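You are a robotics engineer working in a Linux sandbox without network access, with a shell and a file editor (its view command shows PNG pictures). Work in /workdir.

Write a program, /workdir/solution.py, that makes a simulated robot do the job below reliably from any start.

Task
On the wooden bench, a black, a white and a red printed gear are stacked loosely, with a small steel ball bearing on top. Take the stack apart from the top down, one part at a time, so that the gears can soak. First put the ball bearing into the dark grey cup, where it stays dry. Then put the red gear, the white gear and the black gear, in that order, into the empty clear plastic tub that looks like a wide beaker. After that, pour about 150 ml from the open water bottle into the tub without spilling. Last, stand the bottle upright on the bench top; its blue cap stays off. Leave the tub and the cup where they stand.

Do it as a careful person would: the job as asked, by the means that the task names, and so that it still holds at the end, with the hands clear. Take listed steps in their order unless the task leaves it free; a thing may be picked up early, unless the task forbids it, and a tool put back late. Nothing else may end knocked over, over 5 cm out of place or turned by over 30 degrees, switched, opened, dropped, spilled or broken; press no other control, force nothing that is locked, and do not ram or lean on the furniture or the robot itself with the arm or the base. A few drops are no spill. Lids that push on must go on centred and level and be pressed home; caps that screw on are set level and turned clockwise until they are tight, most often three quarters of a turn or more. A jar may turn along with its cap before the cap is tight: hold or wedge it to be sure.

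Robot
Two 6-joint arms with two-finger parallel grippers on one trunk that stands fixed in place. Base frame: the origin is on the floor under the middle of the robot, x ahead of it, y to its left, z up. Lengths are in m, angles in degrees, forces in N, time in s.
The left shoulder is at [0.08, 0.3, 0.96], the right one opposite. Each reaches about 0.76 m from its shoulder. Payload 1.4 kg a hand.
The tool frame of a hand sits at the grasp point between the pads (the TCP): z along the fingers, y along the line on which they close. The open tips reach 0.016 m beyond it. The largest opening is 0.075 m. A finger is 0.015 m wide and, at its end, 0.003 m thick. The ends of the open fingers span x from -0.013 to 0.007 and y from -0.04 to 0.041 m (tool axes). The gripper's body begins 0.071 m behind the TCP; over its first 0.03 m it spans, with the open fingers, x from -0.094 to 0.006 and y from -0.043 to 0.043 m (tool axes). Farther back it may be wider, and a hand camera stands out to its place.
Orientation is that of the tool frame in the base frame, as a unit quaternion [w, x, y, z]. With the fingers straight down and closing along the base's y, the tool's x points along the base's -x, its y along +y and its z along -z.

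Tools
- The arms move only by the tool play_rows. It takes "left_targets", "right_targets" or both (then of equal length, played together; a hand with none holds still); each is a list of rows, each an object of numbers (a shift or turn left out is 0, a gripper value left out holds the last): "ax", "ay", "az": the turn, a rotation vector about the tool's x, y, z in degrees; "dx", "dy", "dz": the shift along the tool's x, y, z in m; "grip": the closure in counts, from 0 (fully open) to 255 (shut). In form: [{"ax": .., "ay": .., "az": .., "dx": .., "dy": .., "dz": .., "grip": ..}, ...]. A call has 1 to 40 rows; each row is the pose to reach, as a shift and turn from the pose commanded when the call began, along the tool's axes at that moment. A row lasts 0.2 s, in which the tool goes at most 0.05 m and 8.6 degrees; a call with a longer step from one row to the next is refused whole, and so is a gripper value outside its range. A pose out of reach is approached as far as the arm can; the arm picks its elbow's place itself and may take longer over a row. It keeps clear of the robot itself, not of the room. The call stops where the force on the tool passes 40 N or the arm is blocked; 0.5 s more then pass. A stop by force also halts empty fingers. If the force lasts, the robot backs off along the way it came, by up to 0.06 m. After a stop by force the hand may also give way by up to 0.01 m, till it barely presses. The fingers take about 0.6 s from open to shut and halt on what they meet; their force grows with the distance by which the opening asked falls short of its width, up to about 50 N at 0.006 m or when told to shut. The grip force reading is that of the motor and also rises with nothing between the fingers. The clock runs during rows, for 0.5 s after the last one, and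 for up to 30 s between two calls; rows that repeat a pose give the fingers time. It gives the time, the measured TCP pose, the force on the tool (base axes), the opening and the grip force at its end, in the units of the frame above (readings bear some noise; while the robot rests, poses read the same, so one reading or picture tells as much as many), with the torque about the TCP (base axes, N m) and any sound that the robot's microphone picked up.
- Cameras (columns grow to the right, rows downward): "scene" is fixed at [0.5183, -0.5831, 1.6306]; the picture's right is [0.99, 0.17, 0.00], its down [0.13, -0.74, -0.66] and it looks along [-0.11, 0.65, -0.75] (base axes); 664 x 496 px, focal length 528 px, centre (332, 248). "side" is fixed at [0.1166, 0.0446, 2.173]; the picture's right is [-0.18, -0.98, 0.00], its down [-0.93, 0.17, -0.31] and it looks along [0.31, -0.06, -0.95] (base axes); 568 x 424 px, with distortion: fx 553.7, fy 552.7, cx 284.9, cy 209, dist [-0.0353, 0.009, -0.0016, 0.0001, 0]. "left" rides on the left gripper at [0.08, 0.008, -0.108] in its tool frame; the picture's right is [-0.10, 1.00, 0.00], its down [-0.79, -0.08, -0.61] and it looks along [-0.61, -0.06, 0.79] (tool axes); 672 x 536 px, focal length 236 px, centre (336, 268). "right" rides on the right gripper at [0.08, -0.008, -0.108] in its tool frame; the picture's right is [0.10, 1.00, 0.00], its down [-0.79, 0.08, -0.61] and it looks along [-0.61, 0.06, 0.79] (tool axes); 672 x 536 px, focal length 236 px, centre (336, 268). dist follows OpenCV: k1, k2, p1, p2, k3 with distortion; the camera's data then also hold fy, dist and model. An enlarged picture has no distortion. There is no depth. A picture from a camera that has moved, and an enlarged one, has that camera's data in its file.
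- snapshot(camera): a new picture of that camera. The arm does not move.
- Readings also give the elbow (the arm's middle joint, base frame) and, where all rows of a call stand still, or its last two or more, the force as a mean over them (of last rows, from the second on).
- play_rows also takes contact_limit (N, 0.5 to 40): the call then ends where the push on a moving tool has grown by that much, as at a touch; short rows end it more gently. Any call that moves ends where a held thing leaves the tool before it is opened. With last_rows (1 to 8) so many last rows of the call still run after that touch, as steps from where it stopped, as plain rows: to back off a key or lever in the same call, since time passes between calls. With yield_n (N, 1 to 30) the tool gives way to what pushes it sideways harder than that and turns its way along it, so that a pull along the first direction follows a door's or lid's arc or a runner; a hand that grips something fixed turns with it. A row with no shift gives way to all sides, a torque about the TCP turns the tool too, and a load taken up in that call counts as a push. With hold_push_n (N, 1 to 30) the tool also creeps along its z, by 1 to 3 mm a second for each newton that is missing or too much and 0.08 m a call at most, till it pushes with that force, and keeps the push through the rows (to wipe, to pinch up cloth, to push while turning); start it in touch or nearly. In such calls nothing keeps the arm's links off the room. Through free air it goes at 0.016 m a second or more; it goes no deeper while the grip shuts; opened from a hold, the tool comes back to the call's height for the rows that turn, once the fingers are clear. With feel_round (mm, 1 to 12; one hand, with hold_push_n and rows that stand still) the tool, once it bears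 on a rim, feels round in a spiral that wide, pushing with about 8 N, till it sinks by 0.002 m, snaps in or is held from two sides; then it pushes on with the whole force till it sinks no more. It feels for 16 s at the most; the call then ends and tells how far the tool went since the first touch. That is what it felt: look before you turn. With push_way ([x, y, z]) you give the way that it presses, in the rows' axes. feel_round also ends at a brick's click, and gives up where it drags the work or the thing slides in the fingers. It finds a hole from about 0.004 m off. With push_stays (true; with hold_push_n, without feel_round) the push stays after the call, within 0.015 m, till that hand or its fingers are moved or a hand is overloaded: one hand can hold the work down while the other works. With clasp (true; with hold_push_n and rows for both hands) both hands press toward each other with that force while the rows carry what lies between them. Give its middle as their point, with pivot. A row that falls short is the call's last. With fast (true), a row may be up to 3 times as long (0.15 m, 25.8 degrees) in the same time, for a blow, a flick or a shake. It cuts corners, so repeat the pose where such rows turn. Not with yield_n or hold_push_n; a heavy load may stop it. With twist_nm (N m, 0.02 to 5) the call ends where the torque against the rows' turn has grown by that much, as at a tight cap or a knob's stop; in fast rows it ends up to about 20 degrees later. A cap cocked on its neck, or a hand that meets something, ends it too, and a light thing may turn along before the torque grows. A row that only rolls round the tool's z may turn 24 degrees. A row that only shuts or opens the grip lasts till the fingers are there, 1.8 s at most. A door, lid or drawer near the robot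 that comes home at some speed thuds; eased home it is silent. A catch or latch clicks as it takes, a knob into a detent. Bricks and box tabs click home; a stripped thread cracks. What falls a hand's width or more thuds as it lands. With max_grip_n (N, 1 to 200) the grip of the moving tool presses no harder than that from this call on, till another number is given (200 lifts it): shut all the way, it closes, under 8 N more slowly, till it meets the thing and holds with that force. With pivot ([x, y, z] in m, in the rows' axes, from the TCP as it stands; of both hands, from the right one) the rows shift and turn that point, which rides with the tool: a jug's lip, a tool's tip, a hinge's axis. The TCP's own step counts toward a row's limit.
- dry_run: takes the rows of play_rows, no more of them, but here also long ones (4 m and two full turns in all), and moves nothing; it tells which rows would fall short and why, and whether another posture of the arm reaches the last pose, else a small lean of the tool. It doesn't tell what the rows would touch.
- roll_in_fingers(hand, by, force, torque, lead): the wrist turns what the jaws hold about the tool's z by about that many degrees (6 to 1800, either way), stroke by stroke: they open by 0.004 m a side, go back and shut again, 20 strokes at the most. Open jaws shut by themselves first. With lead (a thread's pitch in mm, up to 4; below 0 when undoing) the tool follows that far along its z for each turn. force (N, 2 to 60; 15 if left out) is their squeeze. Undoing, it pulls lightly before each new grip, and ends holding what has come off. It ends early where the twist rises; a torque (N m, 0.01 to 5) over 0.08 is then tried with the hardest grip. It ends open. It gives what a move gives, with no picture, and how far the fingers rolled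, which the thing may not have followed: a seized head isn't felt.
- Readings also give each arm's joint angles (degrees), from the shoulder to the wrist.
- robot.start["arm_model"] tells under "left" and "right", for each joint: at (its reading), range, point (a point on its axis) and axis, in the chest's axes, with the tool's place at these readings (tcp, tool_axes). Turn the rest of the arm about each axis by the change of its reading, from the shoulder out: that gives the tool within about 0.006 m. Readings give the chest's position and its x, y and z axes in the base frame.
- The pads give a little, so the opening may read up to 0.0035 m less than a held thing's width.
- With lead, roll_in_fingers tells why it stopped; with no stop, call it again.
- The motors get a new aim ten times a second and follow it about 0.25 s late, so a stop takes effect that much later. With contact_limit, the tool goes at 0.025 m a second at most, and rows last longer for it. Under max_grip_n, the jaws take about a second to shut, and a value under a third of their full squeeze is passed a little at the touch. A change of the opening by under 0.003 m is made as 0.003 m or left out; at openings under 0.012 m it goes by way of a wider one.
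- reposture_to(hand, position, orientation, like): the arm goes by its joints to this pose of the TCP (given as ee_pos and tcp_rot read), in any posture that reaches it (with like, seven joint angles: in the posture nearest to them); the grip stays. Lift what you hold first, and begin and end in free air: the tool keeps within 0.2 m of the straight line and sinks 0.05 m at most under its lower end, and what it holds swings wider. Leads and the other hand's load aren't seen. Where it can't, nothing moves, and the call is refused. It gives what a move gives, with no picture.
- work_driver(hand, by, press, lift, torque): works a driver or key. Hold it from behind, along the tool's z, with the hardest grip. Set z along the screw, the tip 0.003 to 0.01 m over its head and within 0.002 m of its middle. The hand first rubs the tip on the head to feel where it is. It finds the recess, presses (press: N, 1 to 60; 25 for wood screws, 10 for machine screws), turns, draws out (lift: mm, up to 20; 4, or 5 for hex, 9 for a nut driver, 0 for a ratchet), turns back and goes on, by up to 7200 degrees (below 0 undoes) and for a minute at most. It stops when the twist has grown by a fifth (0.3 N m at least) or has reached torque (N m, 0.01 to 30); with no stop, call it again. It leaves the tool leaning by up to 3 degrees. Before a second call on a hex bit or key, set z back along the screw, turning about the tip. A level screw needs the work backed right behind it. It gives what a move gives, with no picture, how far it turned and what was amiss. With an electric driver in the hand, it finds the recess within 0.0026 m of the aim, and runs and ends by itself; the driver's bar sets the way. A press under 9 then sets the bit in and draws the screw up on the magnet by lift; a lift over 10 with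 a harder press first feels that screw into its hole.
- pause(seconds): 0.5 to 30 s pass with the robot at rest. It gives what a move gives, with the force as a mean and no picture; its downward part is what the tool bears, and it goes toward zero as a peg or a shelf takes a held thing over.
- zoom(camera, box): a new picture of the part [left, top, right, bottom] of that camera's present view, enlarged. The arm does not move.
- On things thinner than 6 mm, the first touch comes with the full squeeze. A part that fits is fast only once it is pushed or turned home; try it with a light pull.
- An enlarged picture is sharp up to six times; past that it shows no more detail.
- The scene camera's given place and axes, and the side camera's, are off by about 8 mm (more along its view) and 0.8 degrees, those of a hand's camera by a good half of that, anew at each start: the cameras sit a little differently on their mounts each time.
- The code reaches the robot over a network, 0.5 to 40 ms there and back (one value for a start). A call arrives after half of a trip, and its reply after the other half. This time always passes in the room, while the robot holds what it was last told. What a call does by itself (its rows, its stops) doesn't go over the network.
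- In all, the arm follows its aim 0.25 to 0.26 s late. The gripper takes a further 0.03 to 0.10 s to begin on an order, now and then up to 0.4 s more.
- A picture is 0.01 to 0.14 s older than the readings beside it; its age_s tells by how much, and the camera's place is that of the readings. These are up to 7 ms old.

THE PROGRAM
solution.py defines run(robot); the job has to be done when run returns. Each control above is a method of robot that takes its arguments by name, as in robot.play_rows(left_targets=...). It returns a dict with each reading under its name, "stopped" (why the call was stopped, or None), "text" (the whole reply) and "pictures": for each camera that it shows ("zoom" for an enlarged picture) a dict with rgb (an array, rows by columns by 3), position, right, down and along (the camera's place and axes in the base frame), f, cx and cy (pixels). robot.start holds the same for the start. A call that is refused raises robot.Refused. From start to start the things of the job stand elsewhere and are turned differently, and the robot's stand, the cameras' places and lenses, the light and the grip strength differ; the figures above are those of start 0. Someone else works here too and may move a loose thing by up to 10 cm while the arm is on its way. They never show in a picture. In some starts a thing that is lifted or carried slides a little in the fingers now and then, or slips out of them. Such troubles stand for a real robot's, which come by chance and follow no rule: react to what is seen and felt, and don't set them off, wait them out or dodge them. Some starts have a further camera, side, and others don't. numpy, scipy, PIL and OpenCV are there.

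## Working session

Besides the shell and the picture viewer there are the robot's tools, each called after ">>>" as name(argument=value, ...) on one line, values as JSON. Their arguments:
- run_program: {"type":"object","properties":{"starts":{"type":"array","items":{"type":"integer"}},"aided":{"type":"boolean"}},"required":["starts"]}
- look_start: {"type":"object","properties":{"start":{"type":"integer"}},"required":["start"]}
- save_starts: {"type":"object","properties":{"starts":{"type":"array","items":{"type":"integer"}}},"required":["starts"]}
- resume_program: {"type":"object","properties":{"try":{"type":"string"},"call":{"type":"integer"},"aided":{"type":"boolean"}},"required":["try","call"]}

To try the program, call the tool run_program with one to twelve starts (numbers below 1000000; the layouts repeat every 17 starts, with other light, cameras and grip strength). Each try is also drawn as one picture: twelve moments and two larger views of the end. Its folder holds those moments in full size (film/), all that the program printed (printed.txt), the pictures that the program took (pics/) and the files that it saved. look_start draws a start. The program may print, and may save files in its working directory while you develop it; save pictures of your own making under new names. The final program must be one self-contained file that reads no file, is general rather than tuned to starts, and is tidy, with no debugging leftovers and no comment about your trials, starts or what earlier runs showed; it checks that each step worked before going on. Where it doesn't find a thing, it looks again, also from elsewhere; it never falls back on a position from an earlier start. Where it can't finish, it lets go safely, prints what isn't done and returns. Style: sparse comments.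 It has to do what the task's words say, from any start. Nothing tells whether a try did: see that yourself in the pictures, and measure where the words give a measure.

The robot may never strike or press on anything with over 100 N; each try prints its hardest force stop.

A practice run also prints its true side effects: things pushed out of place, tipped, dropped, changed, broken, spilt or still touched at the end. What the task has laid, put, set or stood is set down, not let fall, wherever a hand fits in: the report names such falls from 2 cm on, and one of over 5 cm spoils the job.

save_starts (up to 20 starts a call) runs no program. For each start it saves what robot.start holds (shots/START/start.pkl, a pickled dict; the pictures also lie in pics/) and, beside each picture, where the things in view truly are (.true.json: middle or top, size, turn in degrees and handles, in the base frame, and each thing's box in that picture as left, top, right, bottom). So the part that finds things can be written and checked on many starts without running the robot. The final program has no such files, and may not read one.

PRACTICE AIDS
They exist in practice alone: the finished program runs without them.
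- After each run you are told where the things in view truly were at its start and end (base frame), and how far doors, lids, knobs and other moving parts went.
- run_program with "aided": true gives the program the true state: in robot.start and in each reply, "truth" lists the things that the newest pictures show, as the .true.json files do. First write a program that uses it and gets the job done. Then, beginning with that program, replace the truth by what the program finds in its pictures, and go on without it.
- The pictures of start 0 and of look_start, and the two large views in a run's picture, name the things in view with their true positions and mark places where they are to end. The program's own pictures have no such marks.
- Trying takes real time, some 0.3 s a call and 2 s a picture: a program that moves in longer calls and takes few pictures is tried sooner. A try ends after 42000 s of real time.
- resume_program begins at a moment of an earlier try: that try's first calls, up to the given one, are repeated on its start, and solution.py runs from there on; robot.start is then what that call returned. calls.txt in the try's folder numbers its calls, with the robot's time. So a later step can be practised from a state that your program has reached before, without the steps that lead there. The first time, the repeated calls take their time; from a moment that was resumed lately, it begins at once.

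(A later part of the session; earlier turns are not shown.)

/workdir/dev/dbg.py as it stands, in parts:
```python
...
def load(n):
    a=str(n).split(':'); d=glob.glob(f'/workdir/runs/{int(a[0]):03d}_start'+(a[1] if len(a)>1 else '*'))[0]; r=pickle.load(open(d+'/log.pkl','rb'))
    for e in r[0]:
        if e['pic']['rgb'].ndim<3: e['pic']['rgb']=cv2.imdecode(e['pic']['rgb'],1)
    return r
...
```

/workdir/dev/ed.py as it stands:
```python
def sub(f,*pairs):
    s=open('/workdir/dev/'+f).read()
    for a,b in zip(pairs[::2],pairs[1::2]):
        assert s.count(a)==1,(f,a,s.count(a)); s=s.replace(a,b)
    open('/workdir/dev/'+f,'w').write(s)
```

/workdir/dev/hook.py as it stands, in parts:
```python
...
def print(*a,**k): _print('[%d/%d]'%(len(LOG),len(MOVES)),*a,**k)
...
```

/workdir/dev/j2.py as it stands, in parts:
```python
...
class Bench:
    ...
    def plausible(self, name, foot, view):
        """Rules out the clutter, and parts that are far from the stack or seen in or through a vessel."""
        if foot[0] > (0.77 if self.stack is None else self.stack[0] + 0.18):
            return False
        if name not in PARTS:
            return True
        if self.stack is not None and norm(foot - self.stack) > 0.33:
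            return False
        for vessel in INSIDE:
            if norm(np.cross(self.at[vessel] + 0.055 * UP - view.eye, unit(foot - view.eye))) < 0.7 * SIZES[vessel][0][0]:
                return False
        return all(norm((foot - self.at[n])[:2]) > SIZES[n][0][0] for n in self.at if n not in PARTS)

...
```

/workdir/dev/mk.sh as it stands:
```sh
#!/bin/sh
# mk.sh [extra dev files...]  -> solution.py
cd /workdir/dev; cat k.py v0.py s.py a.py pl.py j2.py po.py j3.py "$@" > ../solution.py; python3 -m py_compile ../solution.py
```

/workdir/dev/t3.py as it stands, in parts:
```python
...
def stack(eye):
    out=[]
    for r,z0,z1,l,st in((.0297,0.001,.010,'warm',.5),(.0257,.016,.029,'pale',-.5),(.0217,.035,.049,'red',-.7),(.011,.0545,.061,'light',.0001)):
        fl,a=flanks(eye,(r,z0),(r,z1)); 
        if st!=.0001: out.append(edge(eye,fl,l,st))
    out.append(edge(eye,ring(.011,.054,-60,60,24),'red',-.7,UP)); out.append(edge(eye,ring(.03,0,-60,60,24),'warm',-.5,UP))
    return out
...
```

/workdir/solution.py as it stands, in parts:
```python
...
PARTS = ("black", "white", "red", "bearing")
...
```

>>> run_program(starts=[249,222,266,250,243,245])

```text
start 249: the program ran to its end; ended at 267 s after 179 calls; force stops 0; side effects: none; picture: runs/043_start249/film.png
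truly, at the start (base frame, m): ball bearing middle [0.49, 0.02, 0.907], turned -90.0 degrees; grey bead cup middle [0.443, 0.147, 0.888], turned 87.0 degrees; red printed gear middle [0.49, 0.02, 0.894], turned -90.0 degrees; clear soak tub middle [0.437, -0.21, 0.888], turned 78.0 degrees; white printed gear middle [0.49, 0.02, 0.874], turned -90.0 degrees; black printed gear middle [0.49, 0.02, 0.857], turned -90.0 degrees; distilled water bottle middle [0.521, -0.091, 0.944], turned -5.0 degrees; finishing bench top top [0.63, 0.16, 0.85], turned -90.0 degrees; lid middle [0.55, -0.33, 0.858], turned -90.0 degrees; support scrap middle [0.645, 0.173, 0.86], turned -97.0 degrees; sponge middle [0.68, 0.29, 0.866]; yellow scrap tray middle [0.675, 0.165, 0.87], turned 0.0 degrees; support scrap middle [0.675, 0.165, 0.86], turned -88.0 degrees; tools drawer middle [0.573, 0.41, 0.652], slid to 0.0 (shut 0.0, open 0.38); support scrap middle [0.705, 0.157, 0.86], turned -79.0 degrees; kitchen scale tare button middle [0.664, 0.525, 0.869], slid to -0.0 (shut 0.0, open 0.002)
truly, at the end (base frame, m): ball bearing middle [0.441, 0.145, 0.857], turned -75.0 degrees; grey bead cup middle [0.442, 0.146, 0.888], turned 89.0 degrees; red printed gear middle [0.449, -0.206, 0.864], turned -116.0 degrees; clear soak tub middle [0.44, -0.213, 0.888], turned 78.0 degrees; white printed gear middle [0.452, -0.207, 0.884], turned -95.0 degrees; black printed gear middle [0.449, -0.21, 0.901], turned -55.0 degrees; distilled water bottle middle [0.521, -0.091, 0.944], turned -5.0 degrees; finishing bench top top [0.63, 0.16, 0.85], turned -90.0 degrees; lid middle [0.55, -0.33, 0.858], turned -90.0 degrees; pliers middle [0.668, -0.502, 0.858], turned -82.0 degrees; grey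 printed cover plate middle [0.68, -0.345, 0.86], turned 0.0 degrees; kitchen scale tare button middle [0.664, 0.525, 0.869], slid to -0.0 (shut 0.0, open 0.002); sponge middle [0.68, 0.29, 0.866]
truly, parts that move: tools drawer slides from 0 (shut) to 380 (open) mm: 0 at the start, 0 to 0 on the way, 0 at the end; kitchen scale tare button slides from 0 (shut) to 2 (open) mm: -0 at the start, -0 to -0 on the way, -0 at the end; brass insert of the grey block slides from 0 (shut) to 6 (open) mm: 0 at the start, 0 to 0 on the way, 0 at the end; brass insert of the green block slides from 0 (shut) to 6 (open) mm: 0 at the start, 0 to 0 on the way, 0 at the end; brass insert of the white block slides from 0 (shut) to 6 (open) mm: 0 at the start, 0 to 0 on the way, 0 at the end
[0/0] stage ['black', 'come_over', 0.6905775302627826]
[39/48] shows red right True
[53/67] shows white right True
[61/80] dropped at [ 420.9 -137.7 1079.9]
[61/81] the right arm was stopped: the held thing left the tool
[63/83] the black isn't in the tub
[77/99] shows black right True
[78/101] Done, with about 0 ml poured.
[78/101] cpu 16 clock 267

start 222: the program ran to its end; ended at 217 s after 199 calls; force stops 0; side effects: none; picture: runs/043_start222/film.png
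truly, at the start (base frame, m): ball bearing middle [0.54, 0.07, 0.907], turned -90.0 degrees; grey bead cup middle [0.506, 0.191, 0.888], turned 105.0 degrees; red printed gear middle [0.54, 0.07, 0.894], turned -90.0 degrees; clear soak tub middle [0.442, -0.042, 0.888], turned -91.0 degrees; white printed gear middle [0.54, 0.07, 0.874], turned -90.0 degrees; black printed gear middle [0.54, 0.07, 0.857], turned -90.0 degrees; distilled water bottle middle [0.504, -0.189, 0.944], turned 80.0 degrees; finishing bench top top [0.68, 0.21, 0.85], turned -90.0 degrees; lid middle [0.6, -0.28, 0.858], turned -90.0 degrees; support scrap middle [0.695, 0.223, 0.86], turned -97.0 degrees; sponge middle [0.73, 0.34, 0.866]; grey printed cover plate middle [0.73, -0.295, 0.86], turned 0.0 degrees; yellow scrap tray middle [0.725, 0.215, 0.87], turned 0.0 degrees; support scrap middle [0.725, 0.215, 0.86], turned -88.0 degrees; tools drawer middle [0.623, 0.46, 0.652], slid to 0.0 (shut 0.0, open 0.38); sanding block middle [0.74, -0.19, 0.865], turned -5.0 degrees
truly, at the end (base frame, m): 
truly, parts that move: tools drawer slides from 0 (shut) to 380 (open) mm: 0 at the start, 0 to 0 on the way, 0 at the end; brass insert of the grey block slides from 0 (shut) to 6 (open) mm: 0 at the start, 0 to 0 on the way, 0 at the end; brass insert of the green block slides from 0 (shut) to 6 (open) mm: 0 at the start, 0 to 0 on the way, 0 at the end; brass insert of the white block slides from 0 (shut) to 6 (open) mm: 0 at the start, 0 to 0 on the way, 0 at the end
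[0/0] stage ['red', 'come_over', 0.6693300791240748]
[32/47] dropped at [ 470.1  -21.5 1056.9]
[32/48] the left arm was stopped: the held thing left the tool
[47/60] shows red scene False
[49/62] shows red left False
[51/64] shows red left False
[51/65] the red isn't in the tub
[69/70] no arm can take the red to the tub
[82/74] no way for the right arm
[90/75] no way for the right arm
[103/79] no way for the right arm
[116/83] no way for the right arm
[116/83] Not done: put the red gear into the tub; put the white gear into the tub; put the black gear into the tub; pour the water; stand the bottle upright
[116/83] cpu 22 clock 217

start 266: the program ran to its end; ended at 353 s after 222 calls; force stops 0; side effects: none; picture: runs/043_start266/film.png
truly, at the start (base frame, m): ball bearing middle [0.49, 0.02, 0.907], turned -90.0 degrees; grey bead cup middle [0.443, 0.147, 0.888], turned 87.0 degrees; red printed gear middle [0.49, 0.02, 0.894], turned -90.0 degrees; clear soak tub middle [0.437, -0.21, 0.888], turned 78.0 degrees; white printed gear middle [0.49, 0.02, 0.874], turned -90.0 degrees; black printed gear middle [0.49, 0.02, 0.857], turned -90.0 degrees; distilled water bottle middle [0.521, -0.091, 0.944], turned -5.0 degrees; finishing bench top top [0.63, 0.16, 0.85], turned -90.0 degrees; lid middle [0.55, -0.33, 0.858], turned -90.0 degrees; support scrap middle [0.645, 0.173, 0.86], turned -97.0 degrees; sponge middle [0.68, 0.29, 0.866]; yellow scrap tray middle [0.675, 0.165, 0.87], turned 0.0 degrees; support scrap middle [0.675, 0.165, 0.86], turned -88.0 degrees; tools drawer middle [0.573, 0.41, 0.652], slid to 0.0 (shut 0.0, open 0.38); support scrap middle [0.705, 0.157, 0.86], turned -79.0 degrees; kitchen scale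 tare button middle [0.664, 0.525, 0.869], slid to -0.0 (shut 0.0, open 0.002)
truly, at the end (base frame, m): ball bearing middle [0.449, 0.147, 0.857], turned -75.0 degrees; grey bead cup middle [0.443, 0.147, 0.888], turned 87.0 degrees; red printed gear middle [0.451, -0.211, 0.864], turned -117.0 degrees; clear soak tub middle [0.44, -0.215, 0.888], turned 83.0 degrees; white printed gear middle [0.448, -0.211, 0.884], turned -105.0 degrees; black printed gear middle [0.452, -0.213, 0.901], turned -5.0 degrees; distilled water bottle middle [0.521, -0.091, 0.944], turned -5.0 degrees; finishing bench top top [0.63, 0.16, 0.85], turned -90.0 degrees; lid middle [0.55, -0.33, 0.858], turned -90.0 degrees; pliers middle [0.668, -0.502, 0.858], turned -82.0 degrees; kitchen scale tare button middle [0.664, 0.525, 0.869], slid to -0.0 (shut 0.0, open 0.002); grey printed cover plate middle [0.68, -0.345, 0.86], turned 0.0 degrees; sponge middle [0.68, 0.29, 0.866]
truly, parts that move: tools drawer slides from 0 (shut) to 380 (open) mm: 0 at the start, 0 to 0 on the way, 0 at the end; kitchen scale tare button slides from 0 (shut) to 2 (open) mm: -0 at the start, -0 to -0 on the way, -0 at the end; brass insert of the grey block slides from 0 (shut) to 6 (open) mm: 0 at the start, 0 to 0 on the way, 0 at the end; brass insert of the green block slides from 0 (shut) to 6 (open) mm: 0 at the start, 0 to 0 on the way, 0 at the end; brass insert of the white block slides from 0 (shut) to 6 (open) mm: 0 at the start, 0 to 0 on the way, 0 at the end
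[0/0] stage ['black', 'come_over', 0.6199679836942618]
[14/8] the bearing isn't where it was expected
[47/60] shows red right True
[61/83] shows white right True
[69/107] dropped at [ 426.6 -146.8 1007.7]
[69/108] the right arm was stopped: the held thing left the tool
[71/110] the black isn't in the tub
[90/129] shows black right True
[91/131] Done, with about 0 ml poured.
[91/131] cpu 20 clock 353

start 250: the program ran to its end; ended at 368 s after 217 calls; force stops 0; side effects: none; picture: runs/043_start250/film.png
truly, at the start (base frame, m): ball bearing middle [0.59, 0.07, 0.907], turned -90.0 degrees; grey bead cup middle [0.507, 0.167, 0.888], turned 96.0 degrees; red printed gear middle [0.59, 0.07, 0.894], turned -90.0 degrees; clear soak tub middle [0.499, -0.088, 0.888], turned 96.0 degrees; white printed gear middle [0.59, 0.07, 0.874], turned -90.0 degrees; black printed gear middle [0.59, 0.07, 0.857], turned -90.0 degrees; distilled water bottle middle [0.553, -0.288, 0.944], turned 23.0 degrees; finishing bench top top [0.73, 0.21, 0.85], turned -90.0 degrees; lid middle [0.65, -0.28, 0.858], turned -90.0 degrees; support scrap middle [0.745, 0.223, 0.86], turned -97.0 degrees; sponge middle [0.78, 0.34, 0.866]; yellow scrap tray middle [0.775, 0.215, 0.87], turned 0.0 degrees; support scrap middle [0.775, 0.215, 0.86], turned -88.0 degrees; tools drawer middle [0.673, 0.46, 0.652], slid to 0.0 (shut 0.0, open 0.38); support scrap middle [0.805, 0.207, 0.86], turned -79.0 degrees; white printed block middle [0.77, 0.08, 0.857], turned -90.0 degrees
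truly, at the end (base frame, m): ball bearing middle [0.507, 0.169, 0.857], turned -91.0 degrees; grey bead cup middle [0.507, 0.169, 0.888], turned 95.0 degrees; red printed gear middle [0.505, -0.098, 0.864], turned -111.0 degrees; clear soak tub middle [0.488, -0.093, 0.888], turned 111.0 degrees; white printed gear middle [0.475, -0.086, 0.879], turned 75.0 degrees; black printed gear middle [0.504, -0.092, 0.894], turned -114.0 degrees; distilled water bottle middle [0.553, -0.288, 0.944], turned 23.0 degrees; finishing bench top top [0.73, 0.21, 0.85], turned -90.0 degrees; lid middle [0.65, -0.28, 0.858], turned -90.0 degrees
truly, parts that move: tools drawer slides from 0 (shut) to 380 (open) mm: 0 at the start, 0 to 0 on the way, 0 at the end; brass insert of the white block slides from 0 (shut) to 6 (open) mm: 0 at the start, 0 to 0 on the way, 0 at the end; brass insert of the green block slides from 0 (shut) to 6 (open) mm: 0 at the start, 0 to 0 on the way, 0 at the end; brass insert of the grey block slides from 0 (shut) to 6 (open) mm: 0 at the start, 0 to 0 on the way, 0 at the end; insert press switch turns from -35 (shut) to 35 (open) degrees: -35 at the start, -35 to -35 on the way, -35 at the end
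[0/0] stage ['white', 'come_over', 0.6123432745542274]
[29/63] shows red left True
[37/82] dropped at [ 526.8  -28.8 1066.3]
[37/83] the left arm was stopped: the held thing left the tool
[39/85] the white isn't in the tub
[59/104] shows white right True
[76/138] shows black left True
[77/140] Done, with about 0 ml poured.
[77/140] cpu 16 clock 368

start 243: the program ran to its end; ended at 286 s after 185 calls; force stops 0; side effects: none; picture: runs/043_start243/film.png
truly, at the start (base frame, m): ball bearing middle [0.49, -0.03, 0.907], turned -90.0 degrees; grey bead cup middle [0.46, 0.067, 0.888], turned -38.0 degrees; red printed gear middle [0.49, -0.03, 0.894], turned -90.0 degrees; clear soak tub middle [0.413, -0.16, 0.888], turned -159.0 degrees; white printed gear middle [0.49, -0.03, 0.874], turned -90.0 degrees; black printed gear middle [0.49, -0.03, 0.857], turned -90.0 degrees; distilled water bottle middle [0.57, -0.224, 0.944], turned 12.0 degrees; finishing bench top top [0.63, 0.11, 0.85], turned -90.0 degrees; lid middle [0.55, -0.38, 0.858], turned -90.0 degrees; sanding block middle [0.69, -0.29, 0.865], turned -5.0 degrees; sponge middle [0.68, 0.24, 0.866]; grey printed cover plate middle [0.68, -0.395, 0.86], turned 0.0 degrees; grey printed block middle [0.675, -0.18, 0.857], turned -90.0 degrees; tools drawer middle [0.573, 0.36, 0.652], slid to 0.0 (shut 0.0, open 0.38); support scrap middle [0.645, 0.123, 0.86], turned -97.0 degrees; kitchen scale tare button middle [0.664, 0.475, 0.869], slid to -0.0 (shut 0.0, open 0.002)
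truly, at the end (base frame, m): ball bearing middle [0.459, 0.068, 0.857], turned -77.0 degrees; grey bead cup middle [0.46, 0.068, 0.888], turned -38.0 degrees; red printed gear middle [0.424, -0.161, 0.864], turned -89.0 degrees; clear soak tub middle [0.415, -0.163, 0.888], turned -158.0 degrees; white printed gear middle [0.425, -0.161, 0.884], turned -97.0 degrees; black printed gear middle [0.427, -0.161, 0.901], turned -108.0 degrees; distilled water bottle middle [0.57, -0.224, 0.944], turned 12.0 degrees; finishing bench top top [0.63, 0.11, 0.85], turned -90.0 degrees; lid middle [0.55, -0.38, 0.858], turned -90.0 degrees; kitchen scale tare button middle [0.664, 0.475, 0.869], slid to -0.0 (shut 0.0, open 0.002); grey printed cover plate middle [0.68, -0.395, 0.86], turned 0.0 degrees; pliers middle [0.668, -0.552, 0.858], turned -82.0 degrees; sanding block middle [0.69, -0.29, 0.865], turned -5.0 degrees
truly, parts that move: tools drawer slides from 0 (shut) to 380 (open) mm: 0 at the start, 0 to 0 on the way, 0 at the end; kitchen scale tare button slides from 0 (shut) to 2 (open) mm: -0 at the start, -0 to -0 on the way, -0 at the end; insert press switch turns from -35 (shut) to 35 (open) degrees: -35 at the start, -35 to -35 on the way, -35 at the end; brass insert of the white block slides from 0 (shut) to 6 (open) mm: 0 at the start, 0 to 0 on the way, 0 at the end; brass insert of the green block slides from 0 (shut) to 6 (open) mm: 0 at the start, 0 to 0 on the way, 0 at the end; brass insert of the grey block slides from 0 (shut) to 6 (open) mm: 0 at the start, 0 to 0 on the way, 0 at the end
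[0/0] stage ['red', 'take', 0.4161122540506373]
[28/38] dropped at [485.1 -28.6 920.5]
[28/38] the right arm was stopped: the held thing left the tool
[41/71] shows red right True
[57/88] shows white right True
[71/111] shows black right True
[72/113] Done, with about 0 ml poured.
[72/113] cpu 14 clock 286

start 245: the program ran to its end; ended at 292 s after 174 calls; force stops 0; side effects: none; picture: runs/043_start245/film.png
truly, at the start (base frame, m): ball bearing middle [0.54, 0.07, 0.907], turned -90.0 degrees; grey bead cup middle [0.531, 0.166, 0.888], turned 168.0 degrees; red printed gear middle [0.54, 0.07, 0.894], turned -90.0 degrees; clear soak tub middle [0.484, -0.174, 0.888], turned 68.0 degrees; white printed gear middle [0.54, 0.07, 0.874], turned -90.0 degrees; black printed gear middle [0.54, 0.07, 0.857], turned -90.0 degrees; distilled water bottle middle [0.634, -0.096, 0.944], turned 115.0 degrees; finishing bench top top [0.68, 0.21, 0.85], turned -90.0 degrees; lid middle [0.6, -0.28, 0.858], turned -90.0 degrees; support scrap middle [0.695, 0.223, 0.86], turned -97.0 degrees; grey printed cover plate middle [0.73, -0.295, 0.86], turned 0.0 degrees; sponge middle [0.73, 0.34, 0.866]; yellow scrap tray middle [0.725, 0.215, 0.87], turned 0.0 degrees; support scrap middle [0.725, 0.215, 0.86], turned -88.0 degrees; pliers middle [0.718, -0.452, 0.858], turned -82.0 degrees; sanding block middle [0.74, -0.19, 0.865], turned -5.0 degrees
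truly, at the end (base frame, m): ball bearing middle [0.532, 0.167, 0.857], turned -82.0 degrees; grey bead cup middle [0.533, 0.167, 0.888], turned 171.0 degrees; red printed gear middle [0.486, -0.179, 0.864], turned -116.0 degrees; clear soak tub middle [0.481, -0.176, 0.888], turned 70.0 degrees; white printed gear middle [0.487, -0.161, 0.882], turned 163.0 degrees; black printed gear middle [0.467, -0.192, 0.883], turned -63.0 degrees; distilled water bottle middle [0.634, -0.096, 0.944], turned 115.0 degrees; finishing bench top top [0.68, 0.21, 0.85], turned -90.0 degrees; lid middle [0.6, -0.28, 0.858], turned -90.0 degrees
truly, parts that move: dryer dial turns from -35 (shut) to 35 (open) degrees: -35 at the start, -35 to -35 on the way, -35 at the end; brass insert of the white block slides from 0 (shut) to 6 (open) mm: 0 at the start, 0 to 0 on the way, 0 at the end; brass insert of the green block slides from 0 (shut) to 6 (open) mm: 0 at the start, 0 to 0 on the way, 0 at the end; insert press switch turns from -35 (shut) to 35 (open) degrees: -35 at the start, -35 to -35 on the way, -35 at the end; brass insert of the grey block slides from 0 (shut) to 6 (open) mm: 0 at the start, 0 to 0 on the way, 0 at the end
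[0/0] stage ['black', 'put', 0.5407894775788589]
[31/57] shows red right True
[45/82] shows white right True
[57/106] dropped at [ 481.8 -175.7  942.8]
[57/107] the right arm was stopped: the held thing left the tool
[63/110] shows black scene True
[64/110] Done, with about 0 ml poured.
[64/110] cpu 13 clock 291
```

View /workdir/runs/043_start222/film.png

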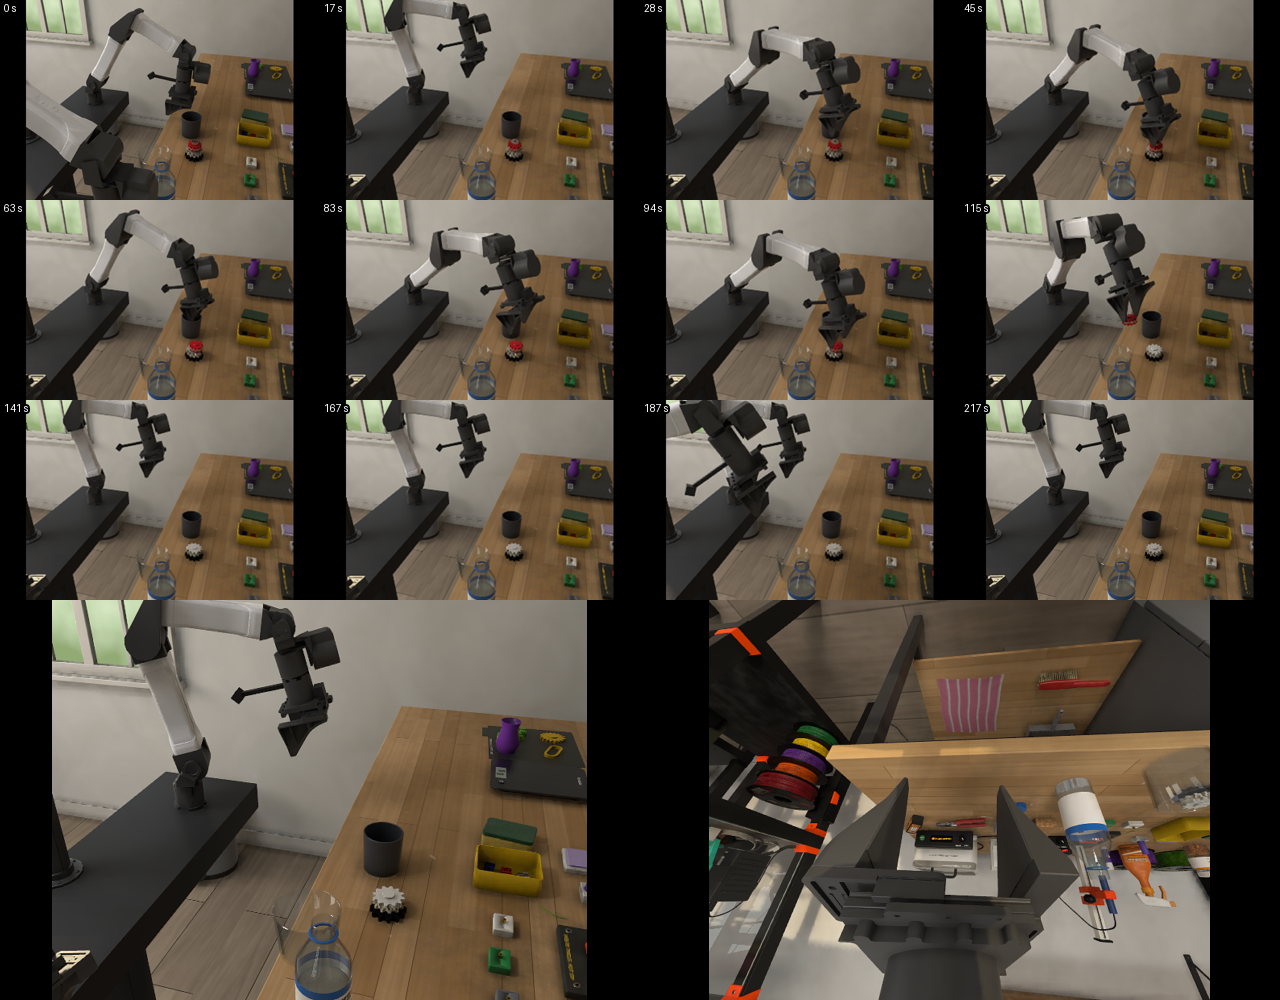

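```bash
cd /workdir/dev; cat lm.py; python3 lm.py 43:222 | sed -n 30,125p | cut -c1-200
```

```text
# lm.py run[:start] -> list; lm.py run cols scale idx... -> a.png (fits drawn with +)
import sys
exec(open('/workdir/solution.py').read().split('# ---- dev hook')[0].split('Job.water=')[0]); exec(open('/workdir/dev/dbg.py').read())
np.set_printoptions(precision=0,suppress=True,linewidth=200)
L=load(sys.argv[1])[0]
if len(sys.argv) in(2,4):
    a,b=map(int,sys.argv[2:]) if len(sys.argv)==4 else (0,999); last=None
    for i,e in list(enumerate(L))[a:b]:
        k=e['cam'][0]+':'+e['tag']
        if k!=last: print('|',i,k,end=' ')
        last=k; print(*['%.0f'%(100*f[4])+('(%.0f)'%(1000*norm(f[2]-f[1])) if norm(f[2]-f[1])>.006 else '') for f in e.get('fits',[])] or '-',end=' ')
    sys.exit()
cols,sc=int(sys.argv[2]),float(sys.argv[3]); ims=[]
for a in sys.argv[4:]:
    i=int(a.strip('+')); im=L[i]['pic']['rgb'][...,::-1].copy()
    if '+' in a:
        for n,g,f,A,s in L[i].get('fits',[]): draw(View(L[i]['pic']),SHAPES[n],f,A,im)
    if L[i]['cam']!='scene' and L[i]['pic']['down'][2]>0: im=im[::-1,::-1].copy()
    if sc!=1: im=cv2.resize(im,None,fx=sc,fy=sc,interpolation=cv2.INTER_AREA)
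    cv2.putText(im,f"{i} {L[i]['cam']} {L[i]['tag']}",(3,14),0,0.5,(0,255,255),1); ims.append(im)
cv2.imwrite('/workdir/dev/a.png',mont(ims,cols))
```

```bash
cd /workdir/dev; python3 lm.py 43:222 30 117; echo; python3 - <<'EOF'
import pickle,numpy as np
np.set_printoptions(precision=3,suppress=True)
L,M,S=pickle.load(open('/workdir/runs/043_start222/log.pkl','rb'))
for i,e in enumerate(L[32:],32):
    for f in e.get('fits',[]):
        if f[0]=='red' and f[4]>.14: print(i,e['cam'],f[2],round(f[4],2))
for m in M[45:50]: print(m[0],m[2].get('sound'),m[2]['text'][-200:].replace('\n','|'))
EOF
```

```text
| 30 l:take red 44 45 | 32 s:hunt red - | 33 s:astray red 8(6) 7 7(11) | 36 l:hunt red - - | 38 l:astray red 36(37) 16(57) 20 | 41 r:hunt red - | 42 r:astray red 14(86) 14(101) | 44 r:hunt red - | 45 s: tub 14(22) | 46 s: red - | 47 l: tub 33(35) | 48 l: red - | 49 l: tub 41(42) | 50 l: red - | 51 s:find bottle 32(29) | 52 s:find tub 13(18) | 53 s:hunt tub - | 54 s:find tub 16(24) 9(7) 20(17) | 57 s:find cup 39(32) | 58 s:hunt red - | 59 s:find red 8(8) 7 7(12) | 62 r:hunt red - - | 64 r:find red 37 | 65 s:survey white 45(22) 8(18) | 67 s:survey black 42(20) 14(8) | 69 s:find bottle 32(29) | 70 s:find tub 15 | 71 s:hunt tub - | 72 s:find tub 15(30) 9(9) 15(6) | 75 r:find tub 39(21) | 76 s:find cup 39(32) | 77 s:find red 6(17) | 78 s:hunt red - | 79 s:find red 8(8) 8 7 | 82 s:find bottle 32(30) | 83 s:find tub 29(28) | 84 s:find cup 39(32) | 85 s:find red 6(17) | 86 s:hunt red - | 87 s:find red 8(12) 8 7(8) | 90 s:find bottle 32(29) | 91 s:find tub 15 | 92 s:hunt tub - | 93 s:find tub 14(23) 11(7) 13(18) | 96 r:find tub 38(16) | 97 s:find cup 39(32) | 98 s:find red 6(16) | 99 s:hunt red - | 100 s:find red 8(8) 7 8 | 103 s:find bottle 32(30) | 104 s:find tub 20(16) | 105 s:hunt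 tub - | 106 s:find tub 14 10(9) 21(18) | 109 r:find tub 47(11) | 110 s:find cup 38(32) | 111 s:find red 6(16) | 112 s:hunt red - | 113 s:find red 8(12) 8 7(8) 
38 left [ 0.753 -0.006  0.886] 0.36
39 left [ 0.662 -0.012  0.917] 0.16
40 left [0.698 0.283 0.896] 0.2
43 right [ 0.494 -0.196  0.946] 0.14
64 right [ 0.717 -0.011  0.881] 0.37
play_rows None t_elbow: [0.0121, -0.278, 1.2139]|left joints allow a turn about the tool's z of: [120.0, -110.0]|chest position: [-0.0, 0.0001, 0.9599]|chest axes: [[1.0, 0.0, 0.0], [0.0, 1.0, 0.0], [0.0, 0.0, 1.0]]
play_rows None t_elbow: [0.0121, -0.278, 1.2139]|left joints allow a turn about the tool's z of: [120.0, -110.0]|chest position: [-0.0, 0.0001, 0.9599]|chest axes: [[1.0, 0.0, 0.0], [0.0, 1.0, 0.0], [0.0, 0.0, 1.0]]
play_rows None t_elbow: [0.0121, -0.278, 1.2139]|left joints allow a turn about the tool's z of: [120.0, -110.0]|chest position: [-0.0, 0.0001, 0.9599]|chest axes: [[1.0, 0.0, 0.0], [0.0, 1.0, 0.0], [0.0, 0.0, 1.0]]
play_rows None t_elbow: [0.0121, -0.278, 1.2139]|left joints allow a turn about the tool's z of: [120.0, -110.0]|chest position: [-0.0, 0.0001, 0.9599]|chest axes: [[1.0, 0.0, 0.0], [0.0, 1.0, 0.0], [0.0, 0.0, 1.0]]
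play_rows None t_elbow: [0.0121, -0.278, 1.2139]|left joints allow a turn about the tool's z of: [110.0, -140.0]|chest position: [-0.0, 0.0001, 0.9599]|chest axes: [[1.0, 0.0, 0.0], [0.0, 1.0, 0.0], [0.0, 0.0, 1.0]]
```

```bash
cd /workdir/dev; python3 lm.py 43:222 3 0.75 37 38+ 64+ 46 48 50
```

```text
(no output)
```

View /workdir/dev/a.png

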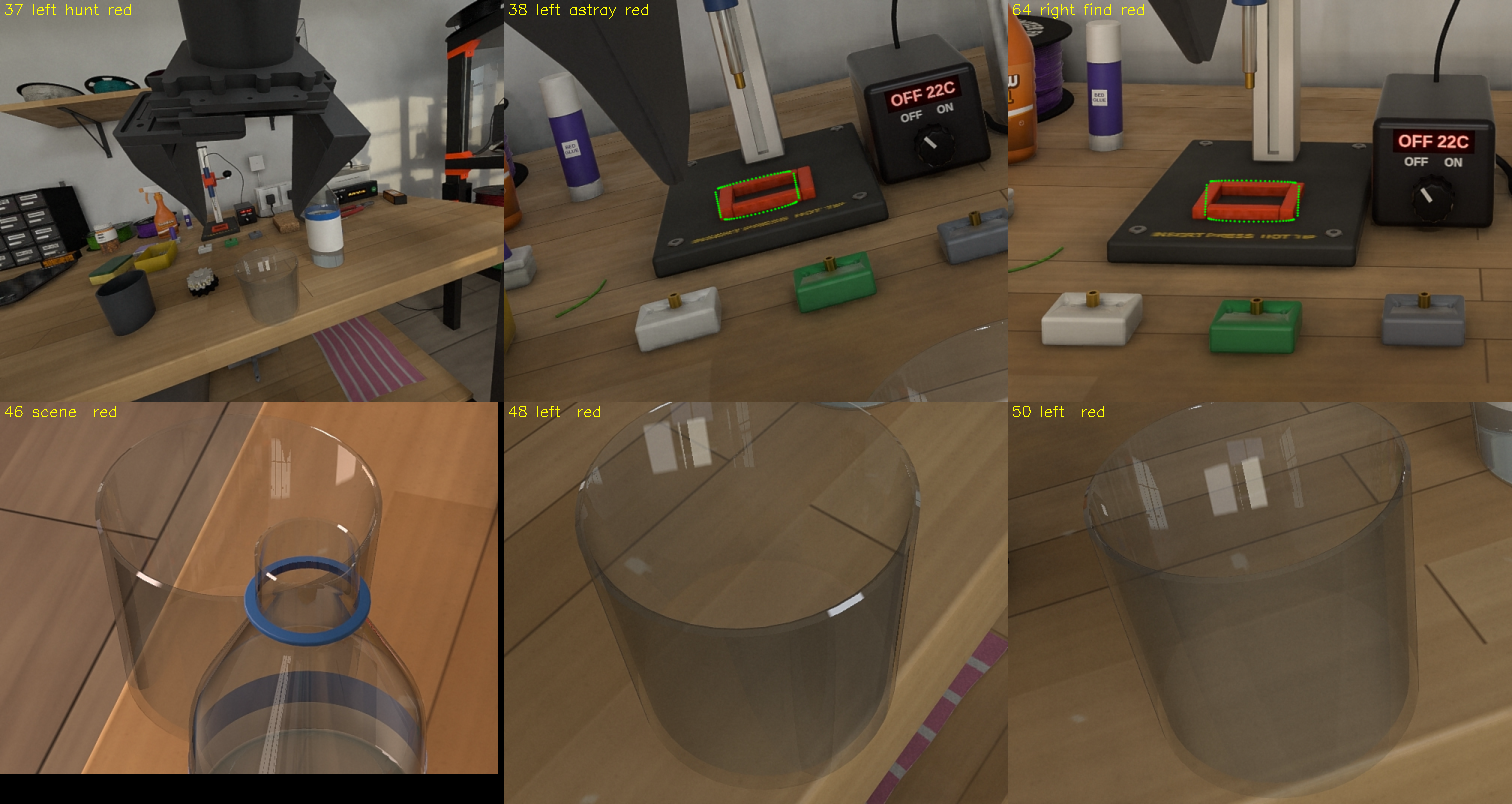

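```bash
cd /workdir/dev; cat > e.py <<'EOF'
from ed import sub
sub('j2.py','''self.stack is None else self.stack[0] + 0.18):''','''self.stack is None else self.stack[0] + (0.15 if name in PARTS else 0.18)):''')
EOF
PYTHONPATH=. python3 e.py && ./mk.sh && cp ../solution.py final_v2.py && awk 'length>130' ../solution.py; wc ../solution.py; python3 -m pyflakes ../solution.py 2>&1 | head
```

```text
 1397  8903 68669 ../solution.py
python3.13: No module named pyflakes
```

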